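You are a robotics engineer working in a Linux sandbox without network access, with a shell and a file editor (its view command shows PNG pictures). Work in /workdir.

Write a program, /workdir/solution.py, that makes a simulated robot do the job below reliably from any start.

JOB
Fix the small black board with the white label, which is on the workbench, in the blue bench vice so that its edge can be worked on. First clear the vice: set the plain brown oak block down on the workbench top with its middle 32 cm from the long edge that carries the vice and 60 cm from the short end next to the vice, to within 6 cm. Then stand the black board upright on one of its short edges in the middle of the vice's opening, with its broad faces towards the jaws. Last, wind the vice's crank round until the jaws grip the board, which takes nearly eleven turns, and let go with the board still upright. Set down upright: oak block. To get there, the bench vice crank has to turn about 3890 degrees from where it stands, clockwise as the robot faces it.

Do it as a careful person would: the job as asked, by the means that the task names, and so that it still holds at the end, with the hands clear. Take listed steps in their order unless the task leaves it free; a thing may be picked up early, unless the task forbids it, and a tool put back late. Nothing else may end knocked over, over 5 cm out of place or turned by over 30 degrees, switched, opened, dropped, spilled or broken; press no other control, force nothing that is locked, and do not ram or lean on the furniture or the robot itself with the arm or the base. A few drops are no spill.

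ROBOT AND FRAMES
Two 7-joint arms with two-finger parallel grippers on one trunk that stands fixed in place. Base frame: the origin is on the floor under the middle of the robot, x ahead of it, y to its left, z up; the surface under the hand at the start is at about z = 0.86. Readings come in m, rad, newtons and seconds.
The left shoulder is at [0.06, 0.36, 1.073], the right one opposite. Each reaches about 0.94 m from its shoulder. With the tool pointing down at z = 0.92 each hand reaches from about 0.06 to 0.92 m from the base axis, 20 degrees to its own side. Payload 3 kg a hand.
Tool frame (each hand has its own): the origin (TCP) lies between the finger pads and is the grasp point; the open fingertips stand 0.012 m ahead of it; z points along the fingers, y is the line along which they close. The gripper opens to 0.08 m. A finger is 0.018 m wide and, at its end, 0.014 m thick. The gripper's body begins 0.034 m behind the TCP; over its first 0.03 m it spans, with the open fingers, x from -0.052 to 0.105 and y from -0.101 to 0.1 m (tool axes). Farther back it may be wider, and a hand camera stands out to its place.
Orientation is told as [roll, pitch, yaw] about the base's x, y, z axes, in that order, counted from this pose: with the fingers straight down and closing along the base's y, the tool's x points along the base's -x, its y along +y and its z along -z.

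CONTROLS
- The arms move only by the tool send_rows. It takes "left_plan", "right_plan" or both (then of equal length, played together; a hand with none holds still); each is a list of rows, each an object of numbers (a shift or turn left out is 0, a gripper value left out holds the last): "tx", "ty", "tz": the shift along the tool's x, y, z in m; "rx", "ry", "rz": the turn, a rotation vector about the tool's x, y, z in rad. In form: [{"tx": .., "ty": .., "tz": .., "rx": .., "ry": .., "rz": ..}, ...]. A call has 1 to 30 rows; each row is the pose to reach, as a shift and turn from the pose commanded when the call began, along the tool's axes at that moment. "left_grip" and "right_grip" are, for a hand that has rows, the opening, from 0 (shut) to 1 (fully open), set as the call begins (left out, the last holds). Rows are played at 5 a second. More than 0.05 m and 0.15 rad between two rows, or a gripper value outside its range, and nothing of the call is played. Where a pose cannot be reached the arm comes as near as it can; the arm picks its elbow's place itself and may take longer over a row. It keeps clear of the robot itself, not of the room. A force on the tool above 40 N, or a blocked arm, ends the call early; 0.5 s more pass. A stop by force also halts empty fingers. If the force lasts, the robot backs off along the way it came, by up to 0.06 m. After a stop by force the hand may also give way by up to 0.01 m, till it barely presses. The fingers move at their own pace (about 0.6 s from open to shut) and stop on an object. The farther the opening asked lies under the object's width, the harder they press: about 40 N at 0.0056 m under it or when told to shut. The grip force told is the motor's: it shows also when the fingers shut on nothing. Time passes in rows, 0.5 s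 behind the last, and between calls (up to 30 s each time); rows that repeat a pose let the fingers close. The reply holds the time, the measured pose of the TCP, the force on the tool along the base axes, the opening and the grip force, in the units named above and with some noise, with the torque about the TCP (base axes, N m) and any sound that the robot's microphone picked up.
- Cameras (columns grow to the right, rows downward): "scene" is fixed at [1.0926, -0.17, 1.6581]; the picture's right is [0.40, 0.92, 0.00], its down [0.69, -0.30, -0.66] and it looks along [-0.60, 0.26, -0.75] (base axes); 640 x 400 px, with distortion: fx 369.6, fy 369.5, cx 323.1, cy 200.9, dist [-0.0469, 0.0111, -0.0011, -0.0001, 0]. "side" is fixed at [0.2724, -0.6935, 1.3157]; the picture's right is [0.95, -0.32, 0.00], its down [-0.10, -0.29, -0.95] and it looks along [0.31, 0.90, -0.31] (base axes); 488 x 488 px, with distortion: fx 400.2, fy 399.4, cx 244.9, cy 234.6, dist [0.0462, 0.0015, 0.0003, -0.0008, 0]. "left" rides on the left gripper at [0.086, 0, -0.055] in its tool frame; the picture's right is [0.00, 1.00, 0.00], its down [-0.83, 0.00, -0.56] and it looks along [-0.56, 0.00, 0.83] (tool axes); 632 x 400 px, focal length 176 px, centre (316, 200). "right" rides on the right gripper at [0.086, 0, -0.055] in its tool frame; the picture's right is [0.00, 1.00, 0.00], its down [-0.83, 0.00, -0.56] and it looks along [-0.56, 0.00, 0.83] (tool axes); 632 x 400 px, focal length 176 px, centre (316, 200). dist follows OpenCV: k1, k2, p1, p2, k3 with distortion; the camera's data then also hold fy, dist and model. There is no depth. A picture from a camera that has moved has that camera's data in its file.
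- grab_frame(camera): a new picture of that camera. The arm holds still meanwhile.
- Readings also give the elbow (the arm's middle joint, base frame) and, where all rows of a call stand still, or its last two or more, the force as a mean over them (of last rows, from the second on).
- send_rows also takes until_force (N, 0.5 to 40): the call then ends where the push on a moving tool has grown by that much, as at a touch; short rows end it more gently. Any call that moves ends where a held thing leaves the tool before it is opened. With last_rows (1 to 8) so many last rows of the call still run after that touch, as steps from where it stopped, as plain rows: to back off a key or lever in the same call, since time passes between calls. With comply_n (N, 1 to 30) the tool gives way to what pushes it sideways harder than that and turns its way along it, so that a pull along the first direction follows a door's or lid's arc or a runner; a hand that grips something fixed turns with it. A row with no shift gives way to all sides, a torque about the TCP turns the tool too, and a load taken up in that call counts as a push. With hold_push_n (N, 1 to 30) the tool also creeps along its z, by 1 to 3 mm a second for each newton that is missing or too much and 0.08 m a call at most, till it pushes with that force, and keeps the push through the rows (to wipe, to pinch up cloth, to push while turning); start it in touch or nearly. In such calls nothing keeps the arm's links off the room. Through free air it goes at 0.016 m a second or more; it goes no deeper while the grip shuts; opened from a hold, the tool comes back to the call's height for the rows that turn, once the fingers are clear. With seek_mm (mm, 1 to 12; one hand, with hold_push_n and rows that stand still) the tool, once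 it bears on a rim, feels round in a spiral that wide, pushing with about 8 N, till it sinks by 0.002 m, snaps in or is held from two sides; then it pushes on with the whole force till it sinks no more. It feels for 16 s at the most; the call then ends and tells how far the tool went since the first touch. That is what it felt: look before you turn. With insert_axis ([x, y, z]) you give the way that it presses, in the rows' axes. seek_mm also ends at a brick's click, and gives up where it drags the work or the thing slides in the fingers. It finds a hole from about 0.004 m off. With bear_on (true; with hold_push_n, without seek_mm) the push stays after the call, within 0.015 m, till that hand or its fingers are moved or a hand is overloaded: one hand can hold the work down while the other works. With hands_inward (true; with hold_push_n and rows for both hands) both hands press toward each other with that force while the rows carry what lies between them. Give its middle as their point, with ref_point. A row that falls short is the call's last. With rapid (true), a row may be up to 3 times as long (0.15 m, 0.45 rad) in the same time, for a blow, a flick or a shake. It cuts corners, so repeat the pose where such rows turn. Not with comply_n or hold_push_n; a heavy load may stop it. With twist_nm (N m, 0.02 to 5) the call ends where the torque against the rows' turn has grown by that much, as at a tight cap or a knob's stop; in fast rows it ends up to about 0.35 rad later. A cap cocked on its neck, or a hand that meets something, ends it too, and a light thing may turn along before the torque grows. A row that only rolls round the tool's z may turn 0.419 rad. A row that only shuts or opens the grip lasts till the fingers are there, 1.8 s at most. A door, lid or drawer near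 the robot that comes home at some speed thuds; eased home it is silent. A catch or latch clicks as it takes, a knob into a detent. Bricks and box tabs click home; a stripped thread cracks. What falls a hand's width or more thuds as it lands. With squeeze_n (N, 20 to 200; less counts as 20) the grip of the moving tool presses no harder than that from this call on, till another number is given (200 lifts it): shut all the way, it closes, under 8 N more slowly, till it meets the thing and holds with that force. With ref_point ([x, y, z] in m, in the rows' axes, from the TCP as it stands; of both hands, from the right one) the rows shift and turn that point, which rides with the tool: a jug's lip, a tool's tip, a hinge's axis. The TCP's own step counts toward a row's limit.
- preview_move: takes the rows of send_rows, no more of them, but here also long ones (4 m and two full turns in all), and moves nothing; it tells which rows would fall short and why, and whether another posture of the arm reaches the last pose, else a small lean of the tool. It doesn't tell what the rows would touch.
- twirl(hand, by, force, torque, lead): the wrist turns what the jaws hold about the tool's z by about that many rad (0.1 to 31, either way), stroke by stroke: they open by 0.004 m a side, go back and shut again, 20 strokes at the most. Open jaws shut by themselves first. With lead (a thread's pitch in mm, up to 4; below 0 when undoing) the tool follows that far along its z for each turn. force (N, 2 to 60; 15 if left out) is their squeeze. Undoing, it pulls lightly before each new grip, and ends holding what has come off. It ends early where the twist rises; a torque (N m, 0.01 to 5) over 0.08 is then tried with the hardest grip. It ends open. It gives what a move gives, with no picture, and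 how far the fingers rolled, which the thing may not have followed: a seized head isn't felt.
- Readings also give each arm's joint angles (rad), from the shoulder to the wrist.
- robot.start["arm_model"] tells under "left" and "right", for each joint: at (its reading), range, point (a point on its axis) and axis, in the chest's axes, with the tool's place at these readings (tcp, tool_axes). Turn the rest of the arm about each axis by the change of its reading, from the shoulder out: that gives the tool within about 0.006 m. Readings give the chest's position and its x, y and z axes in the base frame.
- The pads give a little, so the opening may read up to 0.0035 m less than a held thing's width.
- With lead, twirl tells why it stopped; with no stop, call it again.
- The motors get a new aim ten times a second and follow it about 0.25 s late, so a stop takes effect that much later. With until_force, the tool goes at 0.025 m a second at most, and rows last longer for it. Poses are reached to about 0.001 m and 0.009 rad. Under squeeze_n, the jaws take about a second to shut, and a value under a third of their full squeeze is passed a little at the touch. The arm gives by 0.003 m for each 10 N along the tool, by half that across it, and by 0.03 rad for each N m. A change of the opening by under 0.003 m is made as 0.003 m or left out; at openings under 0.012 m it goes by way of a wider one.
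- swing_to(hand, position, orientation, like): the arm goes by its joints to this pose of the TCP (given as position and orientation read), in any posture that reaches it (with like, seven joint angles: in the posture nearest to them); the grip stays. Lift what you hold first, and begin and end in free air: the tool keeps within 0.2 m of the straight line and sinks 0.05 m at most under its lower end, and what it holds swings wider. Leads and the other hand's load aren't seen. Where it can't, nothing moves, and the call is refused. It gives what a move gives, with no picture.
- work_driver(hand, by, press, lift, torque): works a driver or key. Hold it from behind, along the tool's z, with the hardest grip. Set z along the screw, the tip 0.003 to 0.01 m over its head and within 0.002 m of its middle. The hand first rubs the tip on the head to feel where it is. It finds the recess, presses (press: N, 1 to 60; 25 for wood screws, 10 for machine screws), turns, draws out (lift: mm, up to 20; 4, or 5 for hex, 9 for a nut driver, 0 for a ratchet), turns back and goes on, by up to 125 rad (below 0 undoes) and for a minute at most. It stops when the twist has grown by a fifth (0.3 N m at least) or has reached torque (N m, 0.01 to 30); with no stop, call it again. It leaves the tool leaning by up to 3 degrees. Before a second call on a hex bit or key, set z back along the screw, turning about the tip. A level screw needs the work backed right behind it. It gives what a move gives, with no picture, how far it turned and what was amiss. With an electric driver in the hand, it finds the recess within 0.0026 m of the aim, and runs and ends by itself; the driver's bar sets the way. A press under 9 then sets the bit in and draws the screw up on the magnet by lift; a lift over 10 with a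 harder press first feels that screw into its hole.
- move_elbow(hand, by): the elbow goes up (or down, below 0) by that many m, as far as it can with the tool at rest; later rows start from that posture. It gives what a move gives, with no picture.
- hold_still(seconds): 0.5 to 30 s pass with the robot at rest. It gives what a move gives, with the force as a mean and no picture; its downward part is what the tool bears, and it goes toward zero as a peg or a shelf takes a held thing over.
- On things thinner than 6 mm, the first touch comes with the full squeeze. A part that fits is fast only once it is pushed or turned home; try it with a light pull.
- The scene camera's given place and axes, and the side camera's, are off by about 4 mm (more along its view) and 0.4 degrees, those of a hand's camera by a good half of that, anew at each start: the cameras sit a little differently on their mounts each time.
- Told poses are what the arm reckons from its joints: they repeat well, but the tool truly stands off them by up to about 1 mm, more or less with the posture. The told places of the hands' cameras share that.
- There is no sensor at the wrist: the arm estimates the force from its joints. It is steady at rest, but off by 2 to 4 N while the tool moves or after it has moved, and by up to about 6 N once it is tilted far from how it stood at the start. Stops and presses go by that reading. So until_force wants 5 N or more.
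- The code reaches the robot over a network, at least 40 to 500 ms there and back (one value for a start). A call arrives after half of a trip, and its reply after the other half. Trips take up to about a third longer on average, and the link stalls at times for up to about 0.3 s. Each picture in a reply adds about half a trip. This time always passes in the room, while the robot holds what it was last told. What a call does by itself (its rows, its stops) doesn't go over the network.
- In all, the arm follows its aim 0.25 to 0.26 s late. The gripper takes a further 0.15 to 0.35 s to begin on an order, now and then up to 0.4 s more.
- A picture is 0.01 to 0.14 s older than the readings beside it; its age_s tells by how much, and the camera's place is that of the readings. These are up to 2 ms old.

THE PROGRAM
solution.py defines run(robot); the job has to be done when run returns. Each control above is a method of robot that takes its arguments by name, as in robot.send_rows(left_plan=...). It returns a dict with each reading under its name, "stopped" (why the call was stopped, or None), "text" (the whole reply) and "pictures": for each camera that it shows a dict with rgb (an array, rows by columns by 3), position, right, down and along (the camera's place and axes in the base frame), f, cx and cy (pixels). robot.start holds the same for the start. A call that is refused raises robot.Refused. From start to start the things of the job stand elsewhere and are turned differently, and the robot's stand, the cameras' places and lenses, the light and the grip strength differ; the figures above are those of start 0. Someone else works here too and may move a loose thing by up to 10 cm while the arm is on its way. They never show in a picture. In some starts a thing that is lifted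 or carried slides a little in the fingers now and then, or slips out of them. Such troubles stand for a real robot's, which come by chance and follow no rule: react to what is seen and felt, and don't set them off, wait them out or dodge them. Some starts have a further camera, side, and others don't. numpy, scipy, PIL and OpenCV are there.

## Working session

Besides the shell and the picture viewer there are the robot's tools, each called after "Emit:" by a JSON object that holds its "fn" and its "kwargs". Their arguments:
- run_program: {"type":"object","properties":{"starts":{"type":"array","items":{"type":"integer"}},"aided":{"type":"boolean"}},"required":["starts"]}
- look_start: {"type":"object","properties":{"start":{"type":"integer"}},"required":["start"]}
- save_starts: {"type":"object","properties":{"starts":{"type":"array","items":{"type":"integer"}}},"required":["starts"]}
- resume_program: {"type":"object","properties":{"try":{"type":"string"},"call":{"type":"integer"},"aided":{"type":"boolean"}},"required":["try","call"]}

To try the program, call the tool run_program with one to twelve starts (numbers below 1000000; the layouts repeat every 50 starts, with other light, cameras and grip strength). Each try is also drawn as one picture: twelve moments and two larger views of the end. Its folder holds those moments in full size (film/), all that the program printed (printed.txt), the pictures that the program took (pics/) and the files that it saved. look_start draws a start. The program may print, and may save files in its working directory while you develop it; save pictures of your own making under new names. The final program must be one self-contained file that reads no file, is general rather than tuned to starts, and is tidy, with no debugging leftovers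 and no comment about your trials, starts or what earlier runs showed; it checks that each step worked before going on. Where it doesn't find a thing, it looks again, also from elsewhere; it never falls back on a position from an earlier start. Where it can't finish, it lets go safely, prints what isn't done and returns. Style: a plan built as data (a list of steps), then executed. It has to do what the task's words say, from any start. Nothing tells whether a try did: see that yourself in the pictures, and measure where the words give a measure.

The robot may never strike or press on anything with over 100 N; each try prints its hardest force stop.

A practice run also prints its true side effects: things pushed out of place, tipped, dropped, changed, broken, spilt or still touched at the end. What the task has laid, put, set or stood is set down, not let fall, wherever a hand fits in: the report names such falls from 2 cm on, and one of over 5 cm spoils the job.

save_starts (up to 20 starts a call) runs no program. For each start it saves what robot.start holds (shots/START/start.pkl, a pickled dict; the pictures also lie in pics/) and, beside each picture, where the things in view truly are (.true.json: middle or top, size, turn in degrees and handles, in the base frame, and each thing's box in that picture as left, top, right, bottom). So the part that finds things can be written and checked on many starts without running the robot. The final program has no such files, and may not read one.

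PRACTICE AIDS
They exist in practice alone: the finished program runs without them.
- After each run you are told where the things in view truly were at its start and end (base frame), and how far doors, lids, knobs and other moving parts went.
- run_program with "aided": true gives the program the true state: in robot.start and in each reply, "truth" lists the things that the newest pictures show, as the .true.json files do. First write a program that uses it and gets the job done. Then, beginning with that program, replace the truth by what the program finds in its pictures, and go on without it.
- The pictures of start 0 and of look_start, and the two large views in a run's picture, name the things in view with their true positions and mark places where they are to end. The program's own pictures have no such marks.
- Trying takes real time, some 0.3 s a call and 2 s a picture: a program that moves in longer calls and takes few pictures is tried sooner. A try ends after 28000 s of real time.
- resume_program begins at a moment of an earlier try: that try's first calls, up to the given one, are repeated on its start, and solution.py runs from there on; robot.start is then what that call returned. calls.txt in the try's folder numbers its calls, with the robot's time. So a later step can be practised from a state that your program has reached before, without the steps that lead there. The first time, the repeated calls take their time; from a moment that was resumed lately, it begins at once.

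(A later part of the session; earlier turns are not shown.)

```bash
cd /workdir && cat dev/parts/70_job.py
```

```text
# ---------------------------------------------------------------- the job

class Job:
    """What is known about the scene, and the actions that the plan is made of."""

    def __init__(self, robot):
        readings = dict(robot.start)
        self.arms = [Arm(robot, readings, name) for name in HANDS]
        self.planner = Planner(self.arms)
        self.poses, self.last_poses, self.doubts = dict.fromkeys(THINGS), {}, {}
        self.sight = Sight(self.arms, self.poses)
        self.first_pictures = readings["pictures"]
        self.vice = self.screw = self.bench = self.oak_goal = None
        self.phase = self.wound = 0.0
        self.slides_tried = 0
        self.tight = self.checked = self.parked = False

    # ------------------------------------------------------------ moving about

    def swing(self, arm, posture, goal=None):
        way = self.planner.way(arm, posture)
        poses = arm.chain.forward(np.array(way))[0]
        if goal is not None:
            poses[-1] = goal
        for posture, pose in zip(way, poses):
            arm.swing(posture, pose)

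    def park(self, arm):
        if np.abs(arm.joints - PARKED).max() > 0.25:
            self.swing(arm, PARKED)

    def enter(self, route):
        """Bring the route's arm to its first key pose, with the other arm out of the way."""
        if route is None:
            raise Trouble("no arm has a clear way for this")
        self.park(self.planner.other(route.arm))
        self.swing(route.arm, route.posture, route.keys[0])
        if route.arm.opening < FULL_OPENING - 0.003:
            route.arm.grip(FULL_OPENING)
        return route.arm

    # ------------------------------------------------------------ looking

    def view(self, point, distance, side, slant):
        """Take a hand's camera to look at a point, as nearly as it can from a side and at a slant."""
        facing = yaw_of(self.vice) + side
        options = choices(lambda aside, tilt: view_keys(point, distance, facing + aside, slant + tilt),
                          np.radians([0, -25, 25, -45, 45, -90, 90]), np.radians([0, 20, 40]),
                          cost=lambda aside, tilt: 0.4 * abs(aside) + 0.5 * tilt)
        return self.sight.look(self.enter(self.planner.best_route(options)).name)

    def jaw_travel(self):
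        return SCREW_LEAD * self.wound / (2 * np.pi)

    def note_vice(self, vice):
        self.vice = vice
        closed = vice @ shift(self.jaw_travel())
        parts = {name: box.at(closed if name in MOVING_PARTS else vice) for name, box in VICE.items()}
        self.sight.vice_boxes = list(parts.values())
        self.planner.boxes.update(parts)
        self.planner.boxes.update({name: box.at(crank_pose(vice, self.phase)) for name, box in CRANK.items()})

    def note(self, thing, pose):
        self.poses[thing] = self.last_poses[thing] = pose
        self.planner.boxes[thing] = THINGS[thing].at(pose)

    def forget(self, thing):
        self.poses[thing] = None

    def map_clutter(self, view):
        known = self.sight.vice_boxes + [box.grown(0.005) for box in self.sight.thing_boxes()]
        view.hide_behind(known)
        self.bench.update(view, known)

    def sees(self, thing, view):
        """Whether a picture shows a loose thing where it should be; if so, its exact pose is noted."""
        pose = self.sight.check(thing, view)
        if pose is not None:
            self.note(thing, pose)
            self.map_clutter(view)
        return pose is not None

    def search(self, thing):
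        """Look for a loose thing round its last place, then all over the bench, from up to three sides."""
        self.forget(thing)
        last, points = self.last_poses.get(thing), list(self.bench.points(SEARCH_PLACES))
        if last is not None:
            points.insert(0, np.minimum(place(last), (np.inf, np.inf, BENCH_HEIGHT + 0.1)))
        for point in points:
            views, best = [], LEAST_FIT
            for viewpoint in VIEWPOINTS:
                with suppress(Trouble):
                    views.append(self.view(point, *viewpoint))
                    score, pose = self.sight.find(thing, views, self.vice, point)
                    if score > (FAIR_FIT if len(views) > 2 else SURE_FIT) and (len(views) > 1 or pose[2, 2] > 0.98):
                        self.note(thing, likeliest(pose, last))
                        return self.map_clutter(views[0])
                    if score > best:
                        best, point = score, place(pose)
        raise Trouble(f"the {thing} is nowhere to be seen")

    def verify(self, thing, *views):
        """Make sure of a loose thing's pose: in the given pictures, else in new ones, else by a search."""
        point = place(self.poses[thing])
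        new_views = (self.view(point, *viewpoint) for viewpoint in VIEWPOINTS[1:])
        with suppress(Trouble):
            if any(self.sees(thing, view) for view in chain(views, new_views)):
                return
        self.search(thing)

    def confirm(self, thing, arm):
        """Look again from where the arm stands, in case the thing has been moved; if doubted and found there again, it has not."""
        doubted = self.doubts.pop(thing, None)
        found_again = doubted is not None and np.linalg.norm(doubted - place(self.poses[thing])) < 0.008
        if not self.sees(thing, self.sight.look(arm.name)) and not found_again:
            self.doubts[thing] = place(self.poses[thing])
            self.forget(thing)
            raise Trouble(f"the {thing} does not show where it was")

    # ------------------------------------------------------------ holding things

    def box(self, thing):
        return THINGS[thing].at(self.poses[thing])

    def load_way(self, start, goal, ignore):
        return self.planner.load_way(start, goal, self.bench.points(WORK_PLACES, 0.01), ignore)

    def free_holds(self, thing):
        """All kinds of holds on a thing in any attitude for which the hand has room, the roomiest first."""
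        box = self.box(thing)
        holds = end_holds(box, (0, 90, 180, 270), (-20, 0, 20, 35, 45, 55, 70, 90), insets=(0.015, 0.03, 0.05))
        holds = [hold for hold in holds if slant(box.pose @ hold) < STEEPEST_SLANT and abs((box.pose @ hold)[2, 1]) < 0.7]
        gaps = np.array([self.planner.hand_gap(box.pose @ hold, opening_for(hold, box), [thing]) for hold in holds])
        return [holds[index] for index in np.argsort(-gaps) if gaps[index] > LEAST_GAP and self.planner.can_rise(box, [thing])]

    def carry(self, thing, route):
        """Take a thing up, carry it along the route and set it down; if that fails, take it back."""
        arm, carry = self.enter(route), route.detail
        self.confirm(thing, arm)
        box = self.box(thing)
        _, grasp, *way, _, _ = carry_keys(box.pose, *carry)
        self.forget(thing)
        self.take(arm, thing, grasp, route.opening, width_in(carry.hold, box))
        hold, width = inverse(box.pose) @ arm.pose, arm.opening
        try:
            arm.move(way[0], step=0.015)
            arm.move(*way[1:], step=0.025)
            self.set_down(arm, thing, carry, hold)
        except Trouble:
            if arm.opening > width - 0.005:
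                nearest = apart(np.array(way), arm.pose)[0].argmin()
                if not arm.play(densify([arm.aim, *way[nearest::-1]], 0.02, ROW_TURN)):
                    arm.touch(up(grasp, -0.02), step=0.005)
            self.note(thing, arm.pose @ inverse(hold))
            self.forget(thing)
            raise
        self.note(thing, carry.goal)
        arm.grip(route.opening)
        arm.move(up(arm.aim, 0.002), above(back(arm.aim, 0.035), 0.07), step=0.015)
        self.verify(thing, self.sight.look(arm.name))

    @staticmethod
    def take(arm, thing, grasp, opening, width):
        """Come down round a thing by feel and shut the fingers."""
        on_bench = grasp[2, 3] < BENCH_HEIGHT + 0.02
        arm.move(above(grasp, 0.065), opening=opening)
        met = arm.touch(above(grasp, 0.01), 10.0, 0.005) or arm.touch(above(grasp, -0.012 * on_bench))
        if met != on_bench or arm.pose[2, 3] > grasp[2, 3] + 0.008:
            raise Trouble(f"the fingers did not come down freely round the {thing}")
        if on_bench:
            arm.move(up(arm.aim, 0.001))
        arm.grip(0.0)
        if abs(arm.opening - width) > 0.005:
            raise Trouble(f"the fingers shut to {arm.opening * 1000:.0f} mm instead of on the {thing}")

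    def set_down(self, arm, thing, carry, hold):
        """Lower a load until it is felt to stand. The board topples easily, so its seat in the fingers is measured."""
        width, is_board = arm.opening, thing == "black board"
        for _ in range(3):
            hold = self.sight.held(arm, hold) if is_board else hold
            rest = carry.goal @ hold
            if self.planner.hand_gap(rest, width, [thing]) < 0:
                raise Trouble(f"the {thing} has slid too far in the fingers")
            arm.move(up(rest, carry.way[-1, 2] - carry.goal[2, 3]))
            touched = arm.touch(up(rest, 0.035), step=0.005) or arm.touch(up(rest, -0.02))
            if arm.opening < width - 0.005:
                raise Trouble(f"the {thing} slipped out")
            if touched and arm.pose[2, 3] < rest[2, 3] + (0.006 if is_board else 0.04):
                return
            arm.move(up(rest, carry.way[-1, 2] - carry.goal[2, 3]), step=0.015)
        raise Trouble(f"the {thing} was not felt to stand at the right height")

    def let_go(self):
        """After trouble: open the fingers and draw away."""
        for arm in self.arms:
            arm.aim = arm.pose
            if arm.opening < 0.01:
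                arm.play(densify([arm.aim, up(arm.aim, 0.04)], 0.015, ROW_TURN))
            if arm.opening < FULL_OPENING - 0.003:
                arm.grip(min(arm.opening + 0.03, FULL_OPENING))
            if self.planner.is_hemmed_in(arm):
                arm.play(densify([arm.aim, above(back(arm.aim, 0.01), 0.07)], 0.015, ROW_TURN))
            arm.aim = arm.pose

    def set_aside(self, thing, lies):
        """Take a thing to a free place: carry it, to rest in the first of some lies that can be reached, or drag it."""
        box, spots, holds = self.box(thing), self.bench.points(WORK_PLACES, 0.01), self.free_holds(thing)
        room = np.min([self.planner.free_radius(spots, [thing]),
                       *(other.distance(spots) / 2 for other in self.sight.thing_boxes(but=thing))], 0)
        nearby = spots[np.argsort(np.linalg.norm(spots - place(box.pose), axis=1) - 5 * np.minimum(room, 0.11))[:12:3]]
        for lie in lies:
            fitting = [hold for hold in holds if slant(lie @ hold) < STEEPEST_SLANT][:24]
            options = []
            for spot in nearby:
                middle = [*spot[:2], BENCH_HEIGHT + np.abs(lie[2, :3]) @ box.half]
                goals = level_poses([middle], np.radians(np.arange(0, 360, 60))) @ lie
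                options += carries(box, fitting, goals, self.load_way(place(box.pose), spot, [thing]))
            if route := self.planner.best_route(options, [thing]):
                return self.carry(thing, route)
        top = top_of(box)
        ways = [way for way in self.planner.slides(np.array([*top[:2], spots[0, 2]]), spots, [thing]) if way[2] > 0.07]
        options = [choice for via, goal, _ in sorted(ways, key=lambda way: way[2])[:6]
                   for choice in slide_choices(top, [shift(*via), shift(*goal)], 0.0)]
        if route := self.planner.best_route(options, [thing]):
            return self.slide(thing, route)
        self.forget(thing)
        raise Trouble(f"no arm has a clear way to the {thing}")

    def slide(self, thing, route):
        """Draw a thing over the bench with the fingertips."""
        arm = self.enter(route)
        self.confirm(thing, arm)
        _, contact, *stations, _ = slide_keys(top_of(self.box(thing)), *route.detail)
        self.forget(thing)
        arm.move(up(contact, 0.04), opening=route.opening)
        if not arm.touch(up(contact, -0.012)):
            raise Trouble(f"the fingertips did not meet the {thing}")
        down = (-Z @ arm.aim[:3, :3]).tolist()
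        stations = [up(station, arm.aim[2, 3] - contact[2, 3]) for station in stations]
        stopped = arm.play(densify([arm.aim, *stations], 0.01, 0.07), hold_push_n=8, insert_axis=down)
        arm.aim = arm.pose
        if stopped:
            raise Trouble(f"sliding the {thing} was stopped ({stopped})")
        self.note(thing, stations[-1] @ inverse(contact) @ self.last_poses[thing])
        arm.move(up(arm.aim, 0.10), step=0.02)
        arm.grip(FULL_OPENING)
        self.verify(thing, self.sight.look(arm.name))

    # ------------------------------------------------------------ the survey

    def survey(self):
        """Find the vice roughly in the first pictures, then measure it and the bench from close by."""
        views = {camera: self.sight.admit(camera, picture) for camera, picture in self.first_pictures.items()}
        self.first_pictures = {}
        if not views:
            for arm in self.arms:
                arm.play(densify([arm.aim, up(arm.aim, 0.02) @ turn(Z, 0.3)], 0.02, ROW_TURN))
            views = {camera: self.sight.look(camera) for camera in ("scene", *HANDS)}
        vice = self.sight.find_vice(list(views.values()))
        if vice is None:
            raise Trouble("the vice does not show")
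        self.note_vice(vice)
        self.planner.boxes["bench"] = Bench(vice, -0.1, 1.0).box
        self.note("oak block", vice @ shift(z=JAW_TOP + OAK.half[2]))
        view = self.view(place(vice @ shift(-0.02)), *VIEWPOINTS[0])
        vice = self.sight.measure_vice(view, vice)
        self.phase = self.sight.crank_phase([view, *map(views.get, HANDS)], vice, np.radians(np.arange(-180, 180, 2)))
        self.note_vice(vice)
        self.bench = self.sight.measure_bench(view, vice)
        self.planner.boxes.update(bench=self.bench.box, clutter=self.bench)
        self.note("oak block", vice @ shift(z=JAW_TOP + OAK.half[2]))
        self.verify("oak block", view)
        self.search("black board")
        for hand in HANDS:
            self.map_clutter(views[hand])
        self.oak_goal = self.bench.points([(OAK_FROM_EDGE, OAK_FROM_END)], OAK.half[2])[0]

    # ------------------------------------------------------------ the oak block

    def move_oak(self):
        if self.poses["oak block"] is None:
            return self.search("oak block")
        route = self.plan_oak()
        if route is None:
            return self.set_aside("oak block", [LIES[0], LIES[1], LIES[1] @ SYMMETRIES[1]])
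        if self.board_lies_flat():
            self.planner.boxes["oak's place"] = OAK.at(route.detail.goal)
            slide = not self.can_take_board(["oak block"]) and self.plan_slide(["oak's place"], ["oak block"])
            del self.planner.boxes["oak's place"]
            if slide:
                self.slides_tried += 1
                return self.slide("black board", slide)
        self.carry("oak block", route)

    def plan_oak(self):
        oak, ignore = self.box("oak block"), ["oak block"]
        nudges = [np.zeros(3), *(0.025 * turn(Z, angle)[:3, 0] for angle in np.arange(8) * 45 * DEG)]
        goals = level_poses(self.oak_goal + nudges, yaw_of(self.vice) + np.arange(8) * 45 * DEG)
        way = self.load_way(place(oak.pose), self.oak_goal, ignore)

        def cost(goal):
            room = self.planner.room_for(OAK.at(goal), ignore)
            return 4 * np.linalg.norm(place(goal) - self.oak_goal) + 30 * max(0, 0.04 - room)

        if oak.pose[2, 2] > 0.9 and (route := self.planner.best_route(carries(oak, middle_holds(), goals, way, cost), ignore)):
            return route
        holds = [hold for hold in self.free_holds("oak block") if slant(hold) < STEEPEST_SLANT and abs(hold[2, 1]) < 0.3]
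        return self.planner.best_route(carries(oak, holds[:12], goals, way, cost), ignore)

    # ------------------------------------------------------------ the board

    def stand_board(self):
        if self.poses["black board"] is None:
            self.search("black board")
        elif not self.jaws_are_open():
            self.tight = self.checked = False
            self.forget("black board")
            self.work_crank(-STROKE, self.jaws_are_open)
        elif route := self.plan_pick():
            self.carry("black board", route)
        elif self.board_lies_flat() and (route := self.plan_slide()):
            self.slides_tried += 1
            self.slide("black board", route)
        elif self.board_lies_flat() and self.can_take_board(["oak block"]):
            self.set_aside("oak block", [LIES[0]])
        else:
            self.slides_tried += 1
            self.set_aside("black board", [LIES[0], SYMMETRIES[2], LIES[1], LIES[1] @ SYMMETRIES[1]])

    def can_take_board(self, absent):
        return bool(self.plan_pick(absent) or self.plan_slide(absent, absent))

    def plan_pick(self, absent=()):
        """A route that stands the board in the vice, as if some boxes were absent."""
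        board, ignore = self.box("black board"), ["black board", *absent]
        holds = end_holds(BOARD, (0, 180), (34, 40, 46)) if self.board_lies_flat() else self.free_holds("black board")
        way = self.load_way(place(board.pose), place(self.vice), ignore)
        options = carries(board, holds, standing(self.vice) @ SYMMETRIES, way)
        return self.planner.best_route(options, ignore, floor=-0.33 - 0.15 * self.slides_tried)

    def plan_slide(self, absent=(), absent_later=()):
        """A route that slides the board to where it can be picked up later, as if some boxes were absent."""
        board, ignore, later = self.box("black board"), ["black board", *absent], ["black board", *absent_later]
        spots, yaw = self.bench.points(WORK_PLACES, BOARD.half[2]), yaw_of(board.pose)
        picks, holds, goals = [], end_holds(BOARD, [0], [40], [0]), standing(self.vice) @ SYMMETRIES[:2]
        for via, spot, length in self.planner.slides(place(board.pose), spots, ignore):
            way = self.load_way(spot, place(self.vice), later)
            for spin in np.radians([-90, -60, -30, 0, 30, 60]):
                stations = [level(via, yaw), level(spot, yaw + spin)]
                if self.planner.room_for(BOARD.at(stations[-1]), later) > 0.03:
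                    picks += [pick._replace(detail=stations, cost=pick.cost + 0.7 * length + 0.08 * abs(spin))
                              for pick in carries(BOARD.at(stations[-1]), holds, goals, way)]
        tried = set()
        for pick in self.planner.routes(picks, later, floor=-0.8):
            if id(pick.detail) not in tried and len(tried) < 25:
                tried.add(id(pick.detail))
                options = slide_choices(top_of(board), pick.detail, SLIDE_OPENING)
                if route := self.planner.best_route(options, ignore, floor=-0.65):
                    return route
        return None

    # ------------------------------------------------------------ the crank

    def wind(self):
        _, aside, _ = place(inverse(self.vice) @ self.poses["black board"])
        self.forget("black board")
        self.work_crank(STROKE, self.crank_is_tight)
        self.note("black board", standing(self.vice @ shift(HALF_OPENING - BOARD.half[2], aside)))

    def plan_crank(self, span):
        """A route on which an arm can take the crank all round in strokes."""
        self.planner.boxes["sweep"] = CRANK_SWEEP.at(self.vice)
        options = choices(lambda *hold: crank_keys(self.vice, self.phase, span, *hold),
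                          np.radians(np.arange(-135, 136, 15)), np.radians([45, 60, 75, 90]), (0, np.pi),
                          opening=CRANK_OPENING)
        route = self.planner.best_route(options, CRANK)
        del self.planner.boxes["sweep"]
        return route

    def work_crank(self, span, is_done):
        """Find the crank's handle and take it round in strokes until a check is met."""
        route = self.plan_crank(span)
        arm, self.screw = self.enter(route), self.vice
        phases = self.phase + np.radians(np.arange(-25, 25))
        self.phase = self.sight.crank_phase([self.sight.look(arm.name)], self.vice, phases)
        grasp = on_handle(self.screw, self.phase, *route.detail)
        arm.move(back(grasp, 0.06), opening=0.05)
        try:
            if arm.touch(grasp, 10.0):
                raise Trouble("a finger met the crank's handle end-on")
            while not is_done():
                self.stroke(arm, span, *route.detail)
        finally:
            arm.aim = arm.pose
            arm.grip(0.05)
            arm.play(densify([arm.aim, back(arm.aim, 0.06)], 0.015, ROW_TURN))
            self.note_vice(self.vice)

    def stroke(self, arm, span, roll, *hold):
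        """Grip the handle and take it round by a span, near the end by feel; then let go and roll back."""
        if span > 0 and self.wound > WIND_ANGLE + np.pi:
            raise Trouble("the jaws have closed on nothing")
        arm.play([arm.aim], 0.0)
        if abs(arm.opening - HANDLE_WIDTH) > 0.004:
            raise Trouble(f"the fingers shut to {arm.opening * 1000:.0f} mm instead of on the crank's handle")
        by_feel = span > 0 and self.wound + span > WIND_ANGLE - 90 * DEG
        parts = np.linspace(0, span, 25 if by_feel else 9)
        stopped = arm.play([on_handle(self.screw, self.phase + part, roll + part, *hold) for part in parts[1:]],
                           **({"until_force": TIGHTENING_FORCE} if by_feel else {}))
        _, across, over = place(inverse(crank_pose(self.screw, self.phase)) @ arm.pose)
        turned = np.arctan2(-over, -across) if stopped else span
        self.phase, self.wound = self.phase + turned, self.wound + turned
        if stopped and (not by_feel or arm.opening < HANDLE_WIDTH / 2):
            raise Trouble(f"the crank was stopped after {self.wound / DEG:.0f} degrees ({stopped})")
        self.tight = bool(stopped)
        if not stopped:
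            # The hand gives way to the crank, which shows where the screw truly lies.
            outward = -crank_pose(self.screw, self.phase)[:3, 1]
            self.screw = shift(*0.4 * (np.hypot(across, over) - CRANK_RADIUS) * outward) @ self.screw
            return_way = [on_handle(self.screw, self.phase, roll + part, *hold) for part in np.linspace(span, 0, 9)[1:]]
            arm.play([arm.aim] * 3 + return_way, CRANK_OPENING)

    def inspect(self):
        """A last look at the board and at the oak block."""
        for thing in ("black board", "oak block"):
            self.verify(thing)
        self.checked = True

    def finish(self):
        for arm in self.arms:
            self.park(arm)
        self.parked = True

    # ------------------------------------------------------------ the checks

    def is_surveyed(self):
        return self.oak_goal is not None

    def oak_is_placed(self):
        oak = self.poses["oak block"]
        return (self.is_surveyed() and oak is not None and oak[2, 2] > 0.98
                and np.linalg.norm(place(oak) - self.oak_goal) < OAK_TOLERANCE)

    def board_lies_flat(self):
        board = self.poses["black board"]
        return board is not None and abs(board[2, 2]) > 0.995 and board[2, 3] < BENCH_HEIGHT + BOARD.half[2] + 0.004

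    def board_is_standing(self):
        if self.poses["black board"] is None:
            return False
        board = inverse(self.vice) @ self.poses["black board"]
        return abs(board[2, 0]) > 0.99 and abs(board[0, 2]) > 0.95 and abs(board[1, 3]) < 0.012 and abs(board[0, 3]) < 0.04

    def jaws_are_open(self):
        return self.wound < 1.5 * STROKE

    def crank_is_tight(self):
        return self.tight

    def is_inspected(self):
        return self.checked

    def hands_are_clear(self):
        return self.parked


Step = namedtuple("Step", "aim action is_done")
PLAN = [
    Step("find the vice, the bench's edges and the things", Job.survey, Job.is_surveyed),
    Step("set the oak block down at its place", Job.move_oak, Job.oak_is_placed),
    Step("stand the black board in the vice", Job.stand_board, Job.board_is_standing),
    Step("wind the crank until the jaws grip the board", Job.wind, Job.crank_is_tight),
    Step("look over the work", Job.inspect, Job.is_inspected),
    Step("take the hands clear", Job.finish, Job.hands_are_clear),
]


def run(robot):
    """Works at the first step of the plan that is not yet seen to be done, until none is left."""
    job = Job(robot)
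    attempts = dict.fromkeys(PLAN, 0)
    while pending := [step for step in PLAN if not step.is_done(job)]:
        step = pending[0]
        attempts[step] += 1
        if attempts[step] > MOST_ATTEMPTS:
            print("Not done:", "; ".join(step.aim for step in pending))
            return
        print("Step:", step.aim)
        try:
            step.action(job)
        except (Trouble, robot.Refused) as trouble:
            print("Trouble:", trouble)
            job.let_go()
    print("The board stands gripped in the vice, and the oak block is at its place.")
```

```bash
cd /workdir && cat dev/parts/30_kin.py dev/parts/40_robot.py dev/parts/50_plan.py dev/parts/55_routes.py
```

```text
# ---------------------------------------------------------------- kinematics and clearance

class Chain:
    """One arm's kinematics, worked for many postures (n, 7) at once."""

    def __init__(self, model, chest, side):
        self.side = side
        self.zero = np.array(model["at"])
        self.low, self.high = np.array(model["range"]).T
        self.low[[3, 5]] = 0.55, 0.0  # the elbow and the wrist never quite straighten
        self.points = apply(chest, model["point"])
        self.axes = np.array(model["axis"]) @ chest[:3, :3].T
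        self.axes /= np.linalg.norm(self.axes, axis=1, keepdims=True)
        self.skews = np.cross(np.eye(3), self.axes[:, None])
        tool_axes = Rotation.from_matrix(np.transpose(model["tool_axes"]))
        self.tool = chest @ shift(*model["tcp"]) @ turn(tool_axes.as_rotvec())

    def forward(self, joints):
        """The tool's poses, and a point on each joint's axis with that axis."""
        link = np.tile(np.eye(4), (len(joints), 1, 1))
        points, axes = [], []
        for point, axis, skew, angle in zip(self.points, self.axes, self.skews, (joints - self.zero).T):
            points.append(link[:, :3, :3] @ point + place(link))
            axes.append(link[:, :3, :3] @ axis)
            sine, cosine = np.sin(angle)[:, None, None], np.cos(angle)[:, None, None]
            link[:, :3, :3] = link[:, :3, :3] @ (np.eye(3) + sine * skew + (1 - cosine) * (skew @ skew))
            link[:, :3, 3] = points[-1] - link[:, :3, :3] @ point
        return link @ self.tool, np.stack(points, 1), np.stack(axes, 1)

    def solve(self, goals, joints, rounds, margin=0.0):
        """Least joint motion towards the goal poses; gives the postures and what they fall short by."""
        for left in range(rounds, -1, -1):
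            tool, points, axes = self.forward(joints)
            twist = rotation_vector(goals[:, :3, :3] @ tool[:, :3, :3].transpose(0, 2, 1))
            error = np.hstack([place(goals) - place(tool), 0.3 * twist])
            if not left:
                return joints, np.linalg.norm(error, axis=1)
            effect = np.concatenate([np.cross(axes, place(tool)[:, None] - points), 0.3 * axes], 2)
            normal = effect.transpose(0, 2, 1) @ effect + 1e-4 * np.eye(6)
            change = (effect @ np.linalg.solve(normal, error[..., None]))[..., 0]
            change /= np.maximum(1, np.abs(change).max(1, keepdims=True) / 0.5)
            joints = np.clip(joints + change, self.low + margin, self.high - margin)

    def seeds(self, goals):
        """Elbow-up postures (n, k, 7) to solve from, with the elbow and the wrist turned variously."""
        offset = place(goals) - self.points[0]
        bearing = np.arctan2(offset[:, 1], offset[:, 0]) * self.axes[0, 2]
        postures = np.array([(-swivel, 0.5, 1.2 * swivel, 1.7, 0, 1.2, roll)
                             for swivel in (-0.6, 0, 0.6) for roll in (-2.6, -0.8, 1.0)])
        return postures + bearing[:, None, None] * np.eye(7)[0]

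    def balls(self, joints):
        """Centres (n, k, 3) and radii (k) of balls that cover the hand and forearm, then the upper arm."""
        tool, points, axes = self.forward(joints)
        shoulder, elbow, wrist = points[:, 0], points[:, 3], points[:, 5]
        back = axes[:, 4] * np.sign(((elbow - wrist) * axes[:, 4]).sum(1, keepdims=True))
        strut = -self.side * axes[:, 5]
        forearm = [(0, 0.082, 0.052), (0, 0.03, 0.055), (0, -0.015, 0.055), (0.07, 0.09, 0.035),
                   (0.14, 0.075, 0.04), (0.2, 0.02, 0.06), (0.28, 0, 0.062), (0.36, 0, 0.065)]
        parts = [(wrist + along * back + aside * strut, radius) for along, aside, radius in forearm]
        parts += [(elbow + aside * axes[:, 3], 0.068) for aside in (-0.05, 0.05)]
        parts += [((shoulder + points[:, 2]) / 2, 0.07)]
        parts += [(shoulder + aside * axes[:, 1], 0.07) for aside in (-0.06, 0.06)]
        parts += [(shoulder - depth * Z, 0.075) for depth in (0.1, 0.2, 0.28)]
        centres = np.concatenate([apply(tool, HAND_BALLS[:, :3]), np.stack([c for c, _ in parts], 1)], 1)
        return centres, np.append(HAND_BALLS[:, 3], [radius for _, radius in parts])




# ---------------------------------------------------------------- the arms

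class Arm:
    """One arm's readings and motions. Both arms share one dict of the newest readings."""

    def __init__(self, robot, readings, name):
        self.robot, self.readings, self.name = robot, readings, name
        chest_axes = Rotation.from_matrix(np.transpose(readings["chest axes"]))
        chest = shift(*readings["chest position"]) @ turn(chest_axes.as_rotvec())
        self.chain = Chain(readings["arm_model"][name], chest, 1 if name == "left" else -1)
        self.aim = self.pose

    def read(self, key):
        return np.array(self.readings[f"{self.name}_{key}"])

    @property
    def pose(self):
        return tool_pose(self.read("position"), self.read("orientation"))

    @property
    def joints(self):
        return self.read("joint angles")

    @property
    def opening(self):
        return float(self.read("grip_width"))

    def boxes(self):
        """Boxes round what the hand's camera sees of the hand."""
        inner, outer = self.opening / 2 - 0.003, self.opening / 2 + 0.022
        fingers = [Box.spanning((-0.013, 0.013), span, (-0.04, 0.013)) for span in ((inner, outer), (-outer, -inner))]
        return [box.at(self.pose) for box in (PALM, *fingers)]

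    def call(self, control, **arguments):
        reply = getattr(self.robot, control)(**arguments)
        self.readings.update(reply)
        return reply

    def play(self, poses, opening=None, **options):
        """Pass through the poses, one a row. Gives the reason for an early stop, else None."""
        if opening is not None:
            options[f"{self.name}_grip"] = opening / FULL_OPENING
        for first in range(0, len(poses), ROWS_PER_CALL):
            part = np.array(poses[first:first + ROWS_PER_CALL])
            steps = inverse(self.aim) @ part
            rows = [dict(zip(("tx", "ty", "tz", "rx", "ry", "rz"), row))
                    for row in np.hstack([place(steps), rotation_vector(steps)]).tolist()]
            stopped = self.call("send_rows", **{f"{self.name}_plan": rows}, **options)["stopped"]
            self.aim = self.pose if stopped else part[-1]
            if stopped:
                return stopped
        return None

    def move(self, *keys, step=0.03, **options):
        """Go in straight lines through the key poses, and insist on arriving."""
        stopped = self.play(densify([self.aim, *keys], step, ROW_TURN), **options)
        if not stopped and apart(self.pose, self.aim)[0] > 0.0015:
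            self.aim = self.pose
            stopped = self.play(densify([self.aim, keys[-1]], step, ROW_TURN))
        distance, angle = apart(self.pose, keys[-1])
        if stopped or distance > 0.005 or angle > 0.05:
            self.aim = self.pose
            raise Trouble(f"the {self.name} arm ended {distance * 1000:.0f} mm short ({stopped or 'no stop'})")

    def touch(self, goal, force=TOUCH_FORCE, step=0.003):
        """Creep towards the goal pose; tells whether the tool met something on the way."""
        return self.play(densify([self.aim, goal], step, ROW_TURN), until_force=force) is not None

    def grip(self, opening, **options):
        self.play([self.aim] * 4, opening, **options)

    def swing(self, posture, goal):
        try:
            stopped = self.call("swing_to", hand=self.name, position=place(goal).tolist(),
                                orientation=tool_angles(goal).tolist(), like=posture.tolist())["stopped"]
        except self.robot.Refused as refusal:
            stopped = str(refusal)
        self.aim = self.pose
        if stopped:
            raise Trouble(f"the {self.name} arm could not swing over ({stopped})")


# ---------------------------------------------------------------- choosing arm, posture and route

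Choice = namedtuple("Choice", "keys detail cost opening")
Route = namedtuple("Route", "arm posture keys detail score opening")


def finger_balls(opening):
    return np.array([(0, side * (opening / 2 + out), z, radius) for side in (-1, 1)
                     for out, z, radius in ((0.007, 0.003, 0.010), (0.012, -0.018, 0.012))])


class Planner:
    """Knows what stands in the room, and picks routes that suit the joints and keep clear."""

    def __init__(self, arms):
        self.arms = arms
        self.boxes = {"pedestal": PEDESTAL}
        self.tickets = count()

    def other(self, arm):
        return self.arms[arm is self.arms[0]]

    def gaps(self, centres, radii, ignore):
        """The least gap to the room, for each of a stack of sets of balls."""
        return np.min([(box.distance(centres) - radii).min(1) for name, box in self.boxes.items() if name not in ignore], 0)

    def finger_gaps(self, tools, opening, ignore):
        """The same for the fingers at some poses; they may pass low over the bench and the vice."""
        balls = finger_balls(opening)
        centres, least = apply(tools, balls[:, :3]), np.inf
        for name, box in self.boxes.items():
            if name not in ignore:
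                gaps, raised = (box.distance(centres + rise * Z) - balls[:, 3] for rise in (0, 0.01))
                over = (name in (*VICE, "bench")) & (gaps > 0.002) & (raised > gaps + 0.009)
                least = np.minimum(least, np.where(over, np.inf, gaps).min(1))
        return least

    def hand_gap(self, tool, opening, ignore):
        return min(self.gaps(apply(tool[None], HAND_BALLS[:, :3]), HAND_BALLS[:, 3], ignore)[0],
                   self.finger_gaps(tool[None], opening, ignore)[0])

    def clearance(self, arm, joints, other_joints, opening, ignore=()):
        """The least gap of an arm at each posture: to the other arm, to its own base and to the room."""
        centres, radii = arm.chain.balls(joints)
        moving, base = slice(0, -BASE_BALLS), slice(-BASE_BALLS, None)
        other_centres, other_radii = self.other(arm).chain.balls(other_joints[None])
        return np.min([ball_gaps(centres[:, moving], radii[moving], other_centres, other_radii),
                       ball_gaps(centres[:, :-INNER_BALLS], radii[:-INNER_BALLS], centres[:, base], radii[base]),
                       self.gaps(centres[:, moving], radii[moving], ignore),
                       self.finger_gaps(arm.chain.forward(joints)[0], opening, ignore)], 0)

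    def routes(self, choices, ignore=(), floor=-np.inf):
        """Clear ways for an arm to follow the key poses of one of the choices, the best first."""
        if not choices:
            return
        keys = np.array([choice.keys for choice in choices]).swapaxes(0, 1)
        paths = [keys[:1]]
        for starts, ends in zip(keys, keys[1:]):
            distance, angle = apart(starts, ends)
            paths.append(blend(starts, ends, round(max(1, distance.max() / 0.04, angle.max() / 0.2))))
        queue = [(choices[owner].cost - score, False, next(self.tickets), arm, track, choices[owner])
                 for arm in self.arms for owner, track, score in zip(*self.track(arm, np.concatenate(paths)))]
        heapq.heapify(queue)
        while queue and -queue[0][0] > floor:
            cost, checked, ticket, arm, track, choice = heapq.heappop(queue)
            if checked:
                yield Route(arm, track[0], choice.keys, choice.detail, -cost, choice.opening)
            elif (gap := self.clearance(arm, track, PARKED, choice.opening, ignore).min()) > LEAST_GAP:
                heapq.heappush(queue, (cost + 20 * max(0, AMPLE_GAP - gap), True, ticket, arm, track, choice))

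    def best_route(self, *arguments, **options):
        return next(self.routes(*arguments, **options), None)

    @staticmethod
    def track(arm, paths):
        """Follows paths (steps, n, 4, 4) from several postures; scores those that get through."""
        links = arm.chain
        seeds = np.concatenate([links.seeds(paths[0]), np.tile(arm.joints, (paths.shape[1], 1, 1))], 1)
        owners = np.repeat(np.arange(len(seeds)), seeds.shape[1])
        joints, miss = links.solve(paths[0, owners], seeds.reshape(-1, 7), 25, 0.2)
        tracks = joints[:, None]
        for goals in paths[1:]:
            owners, tracks = owners[miss < 0.001], tracks[miss < 0.001]
            if not len(owners):
                return owners, tracks, np.zeros(0)
            joints, miss = links.solve(goals[owners], tracks[:, -1], 3)
            tracks = np.concatenate([tracks, joints[:, None]], 1)
        margin = np.minimum(tracks - links.low, links.high - tracks).min((1, 2))
        stride = np.abs(np.diff(tracks, axis=1)).max((1, 2))
        oddness = np.abs(tracks - HOME)[..., [2, 4]].max(1).sum(1)
        scores = 1.5 * np.minimum(margin, 0.35) - np.maximum(stride, 0.25) - 0.06 * oddness
        scores -= 0.03 * np.abs(tracks[:, 0] - arm.joints).max(1)
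        good = (miss < 0.001) & (margin > 0.06) & (stride < 0.6)
        return owners[good], tracks[good], scores[good]

    def way(self, arm, goal):
        """Postures to swing through on the way to the goal posture."""
        start = arm.joints
        spread = np.random.default_rng(0).normal(size=(300, 7)) * np.linspace(0, 0.9, 300)[:, None]
        vias = np.clip((start + goal) / 2 + spread, arm.chain.low + 0.1, arm.chain.high - 0.1)
        lengths = np.linalg.norm(vias - start, axis=1) + np.linalg.norm(vias - goal, axis=1)
        part = np.linspace(0, 1, 15)[:, None]
        for via in vias[np.argsort(lengths)]:
            track = np.vstack([start + part * (via - start), via + part * (goal - via)])
            gaps = self.clearance(arm, track, self.other(arm).joints, FULL_OPENING)
            from_ends = np.minimum(np.abs(track - start).max(1), np.abs(track - goal).max(1))
            if (gaps > np.minimum(min(gaps[0], gaps[-1]) - 0.003 + 0.08 * from_ends, 0.05)).all():
                corners = [start, goal] if np.allclose(via, (start + goal) / 2) else [start, via, goal]
                return [posture for a, b in zip(corners, corners[1:])
                        for posture in np.linspace(a, b, 2 + int(np.abs((b - a)[:6]).max() / 0.9))[1:]]
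        raise Trouble(f"no clear way was found for the {arm.name} arm")

    def is_hemmed_in(self, arm):
        tips = apply(arm.pose, finger_balls(FULL_OPENING)[:, :3])
        return min(box.distance(tips).min() for box in self.boxes.values()) < 0.04

    def can_rise(self, box, ignore):
        """Whether a box can be lifted straight up."""
        return self.free_radius(box.corners()[:, None] + np.arange(0.01, 0.1, 0.005)[:, None] * Z, ignore).min() > -0.004

    def free_radius(self, points, ignore):
        """How far points just over the bench are from all that stands on it."""
        return np.min([box.distance(points) for name, box in self.boxes.items() if name not in ("bench", *ignore)], 0)

    def room_for(self, box, ignore):
        outline = grid((-1, -0.5, 0, 0.5, 1), (-1, 0, 1), (-0.8,)) * box.half
        return self.free_radius(apply(box.pose, outline), ignore).min()

    def detours(self, start, goal, spots, ignore):
        """Points to pass through between two others, with both legs' lengths and the free radii along them."""
        vias, ends = np.vstack([(start + goal) / 2, spots]), np.array([start, goal])[:, None]
        legs = ends[:, None] + np.linspace(0, 1, 20)[:, None] * (vias - ends)[:, :, None]
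        lengths = np.linalg.norm(vias - ends, axis=-1) + 0.005 * (np.arange(len(vias)) > 0)
        return vias, lengths, self.free_radius(legs, ignore)

    def slides(self, start, spots, ignore):
        """Those spots to which the board can be slid, each with a point to pass through and the way's length."""
        wanted = np.linalg.norm(BOARD.half) + 0.012
        least = min(wanted, self.free_radius(start[None], ignore)[0] - 0.001)
        spots = spots[self.free_radius(spots, ignore) > wanted]
        for goal in spots:
            vias, lengths, radii = self.detours(start, goal, spots, ignore)
            free = (radii[0].min(1) > least) & (radii[1].min(1) > wanted - 0.004)
            if free.any():
                lengths = np.where(free, lengths.sum(0), np.inf)
                yield vias[lengths.argmin()], goal, lengths.min()

    def load_way(self, start, goal, spots, ignore):
        """Points for a load's middle: round other things where it can be, and as low as is clear of them."""
        start, goal = (np.array([*end[:2], spots[0, 2]]) for end in (start, goal))
        vias, lengths, radii = self.detours(start, goal, spots, ignore)
        best = (lengths * (1 + 3 * (radii < LOAD_RADIUS).mean(-1))).sum(0).argmin()
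        marks = np.cumsum([0, *lengths[:, best] + 1e-6])
        points = np.transpose([np.interp(np.linspace(0, marks[-1], 10), marks, values)
                               for values in np.transpose([start, vias[best], goal])])
        points[:, 2] = BENCH_HEIGHT
        heights = np.arange(LOAD_RADIUS, 0.3, 0.004)
        blocked = self.free_radius(points[:, None] + heights[:, None] * Z, ignore) < LOAD_RADIUS
        return points + ndimage.maximum_filter1d((blocked * heights).max(1, initial=LOAD_RADIUS), 3)[:, None] * Z


# ---------------------------------------------------------------- key poses of the motions

Carry = namedtuple("Carry", "hold goal way spin")


def up(pose, height):
    return shift(z=height) @ pose


def back(pose, distance):
    return pose @ shift(z=-distance)


def level(position, yaw):
    return shift(*position) @ turn(Z, yaw)


def placed(positions, turns):
    """All the poses that have one of the positions and one of the turns."""
    poses = np.repeat(np.array(turns)[:, None], len(positions), 1)
    poses[..., :3, 3] = positions
    return poses.reshape(-1, 4, 4)


def level_poses(positions, yaws):
    return placed(positions, [turn(Z, yaw) for yaw in yaws])


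def yaw_of(pose):
    return heading(pose[:3, 0])


def above(pose, distance):
    """The tool raised as straight as its open fingers let it, with a thing between them."""
    rise = pose[2, :3] * (1, 0, 1)
    return pose @ shift(*distance * rise / np.linalg.norm(rise))


def standing(vice):
    """The board upright in the middle of the open jaws."""
    return vice @ shift(z=SLIDE_TOP + BOARD.half[0]) @ LIES[1]


def likeliest(pose, last):
    """Of a box's poses that look alike, the one it has most likely come to: a top falls the way it goes."""
    towards = Z if last is None else Z + last[:3, 2] + 3 * (place(pose) - place(last)) * (1, 1, 0)
    return max(pose @ SYMMETRIES, key=lambda alike: alike[:3, 2] @ towards)


def middle_holds():
    """The tool in the oak block's frame, across its width from above."""
    return [end @ shift(z=0.008) @ lean(tilt) for end in SYMMETRIES[:2] for tilt in np.radians([-20, 0, 15, 30])]


def end_holds(box, rolls, tilts, flips=(0, 180), insets=(0.015,)):
    """The tool in a box's frame, near either end: across its y or, rolled, across its z, leaning over that end."""
    holds = []
    for end, roll, tilt, flip, inset in product(SYMMETRIES[:2], rolls, tilts, flips, insets):
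        side = max(box.half[1 if roll % 180 else 2] - 0.012, 0.008) if abs(tilt) < 60 else 0
        holds.append(end @ turn(X, roll * DEG) @ shift(box.half[0] - inset, 0, side)
                     @ lean(-tilt * DEG) @ turn(Z, flip * DEG))
    return holds


def width_in(hold, box):
    return 2 * np.abs(hold[:3, 1]) @ box.half


def opening_for(hold, box):
    return min(width_in(hold, box) + 0.026, FULL_OPENING)


def slant(tool):
    return np.arccos(np.clip(-tool[2, 2], -1, 1))


def top_of(box):
    """The middle of a box's uppermost face."""
    axis = np.abs(box.pose[2, :3]).argmax()
    return place(box.pose) + box.pose[:3, axis] * np.copysign(box.half[axis], box.pose[2, axis])


def carry_keys(start, hold, goal, way, spin):
    """Stand off, grasp, lift, follow the way while turning the load, set it down and draw away."""
    grasp, rest = start @ hold, goal @ hold
    first, last = tool_angles(grasp), tool_angles(rest)
    change = np.append((last - first)[:2], spin + wrap(last[2] - first[2] - spin))
    tools = [tool_pose(point, first + part * change) @ shift(*-place(inverse(hold)))
             for point, part in zip(way[1:-1], np.linspace(0, 1, len(way) - 1)[1:])]
    lifted, over = up(grasp, way[0, 2] - start[2, 3]), up(rest, way[-1, 2] - goal[2, 3])
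    return [above(grasp, 0.075), grasp, lifted, *tools, over, rest, above(back(rest, 0.035), 0.07)]


def carries(box, holds, goals, way, cost=lambda goal: 0.0):
    """Choices for taking a box along a way, with the hand pointing more or less down at both ends."""
    options = []
    for hold, (goal, extra) in product(holds, zip(goals, map(cost, goals))):
        grasp, rest = box.pose @ hold, goal @ hold
        if max(slant(grasp), slant(rest)) < STEEPEST_SLANT and abs(rest[2, 1]) < 0.3:
            spin = wrap(tool_angles(rest)[2] - tool_angles(grasp)[2])
            for spin in [spin, spin - np.copysign(2 * np.pi, spin)][:1 + (abs(spin) > 100 * DEG)]:
                carry, effort = Carry(hold, goal, way, spin), slant(grasp) + slant(rest) + abs(spin)
                options.append(Choice(carry_keys(box.pose, *carry), carry, extra + 0.04 * effort, opening_for(hold, box)))
    return options


def slide_keys(top, stations, facing, tilt, short):
    """Stand off, set the fingertips on a thing's top, take it through the stations and lift off."""
    tip = 0.012 * np.cos(tilt) + 0.009 * abs(np.sin(tilt))
    hold = turn(Z, facing) @ shift(-short * np.sign(tilt), 0, tip) @ lean(tilt)
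    keys = [up(station, top[2] - station[2, 3]) @ hold for station in (level(top, yaw_of(stations[0])), *stations)]
    return [back(keys[0], 0.07), *keys, up(keys[-1], 0.10)]


def slide_choices(top, stations, opening):
    return choices(lambda *detail: slide_keys(top, *detail), [stations], np.arange(18) * 20 * DEG,
                   np.radians([-45, -36, -27, -15, 0, 15, 25]), (0, 0.02)[:1 + (opening > 0)], opening=opening,
                   cost=lambda stations, facing, tilt, short: 0.2 * abs(tilt) + 3 * short)


def crank_pose(vice, phase):
    """The crank's frame; the phase grows clockwise as the robot sees it."""
    return vice @ shift(z=CRANK_HEIGHT) @ turn(X, phase)


def on_handle(vice, phase, roll, tilt, flip):
    """The tool across the crank's handle, rolled about the handle by an angle counted like the phase."""
    return crank_pose(vice, phase) @ shift(CRANK_GRIP_X, -CRANK_RADIUS) @ turn(X, roll - phase) @ lean(tilt) @ turn(Z, flip)


def crank_keys(vice, phase, span, roll, tilt, flip):
    """Stand off, then one turn in strokes; the hand rolls with the handle and back between strokes."""
    keys = [on_handle(vice, phase + (stroke + part) * span, roll + part * span, tilt, flip)
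            for stroke in range(round(2 * np.pi / abs(span))) for part in (0, 0.5, 1)]
    return [back(keys[0], 0.06), *keys]


def view_keys(point, distance, facing, tilt):
    """The tool placed so that its camera has the point in the clear upper middle of its picture."""
    tool = level(point, facing) @ lean(tilt)
    return [tool @ shift(*-(HAND_CAMERA + distance * CLEAR_SIGHT))] * 2


def choices(build, *ranges, cost=lambda *detail: 0.0, opening=FULL_OPENING):
    return [Choice(build(*detail), detail, cost(*detail), opening) for detail in product(*ranges)]
```

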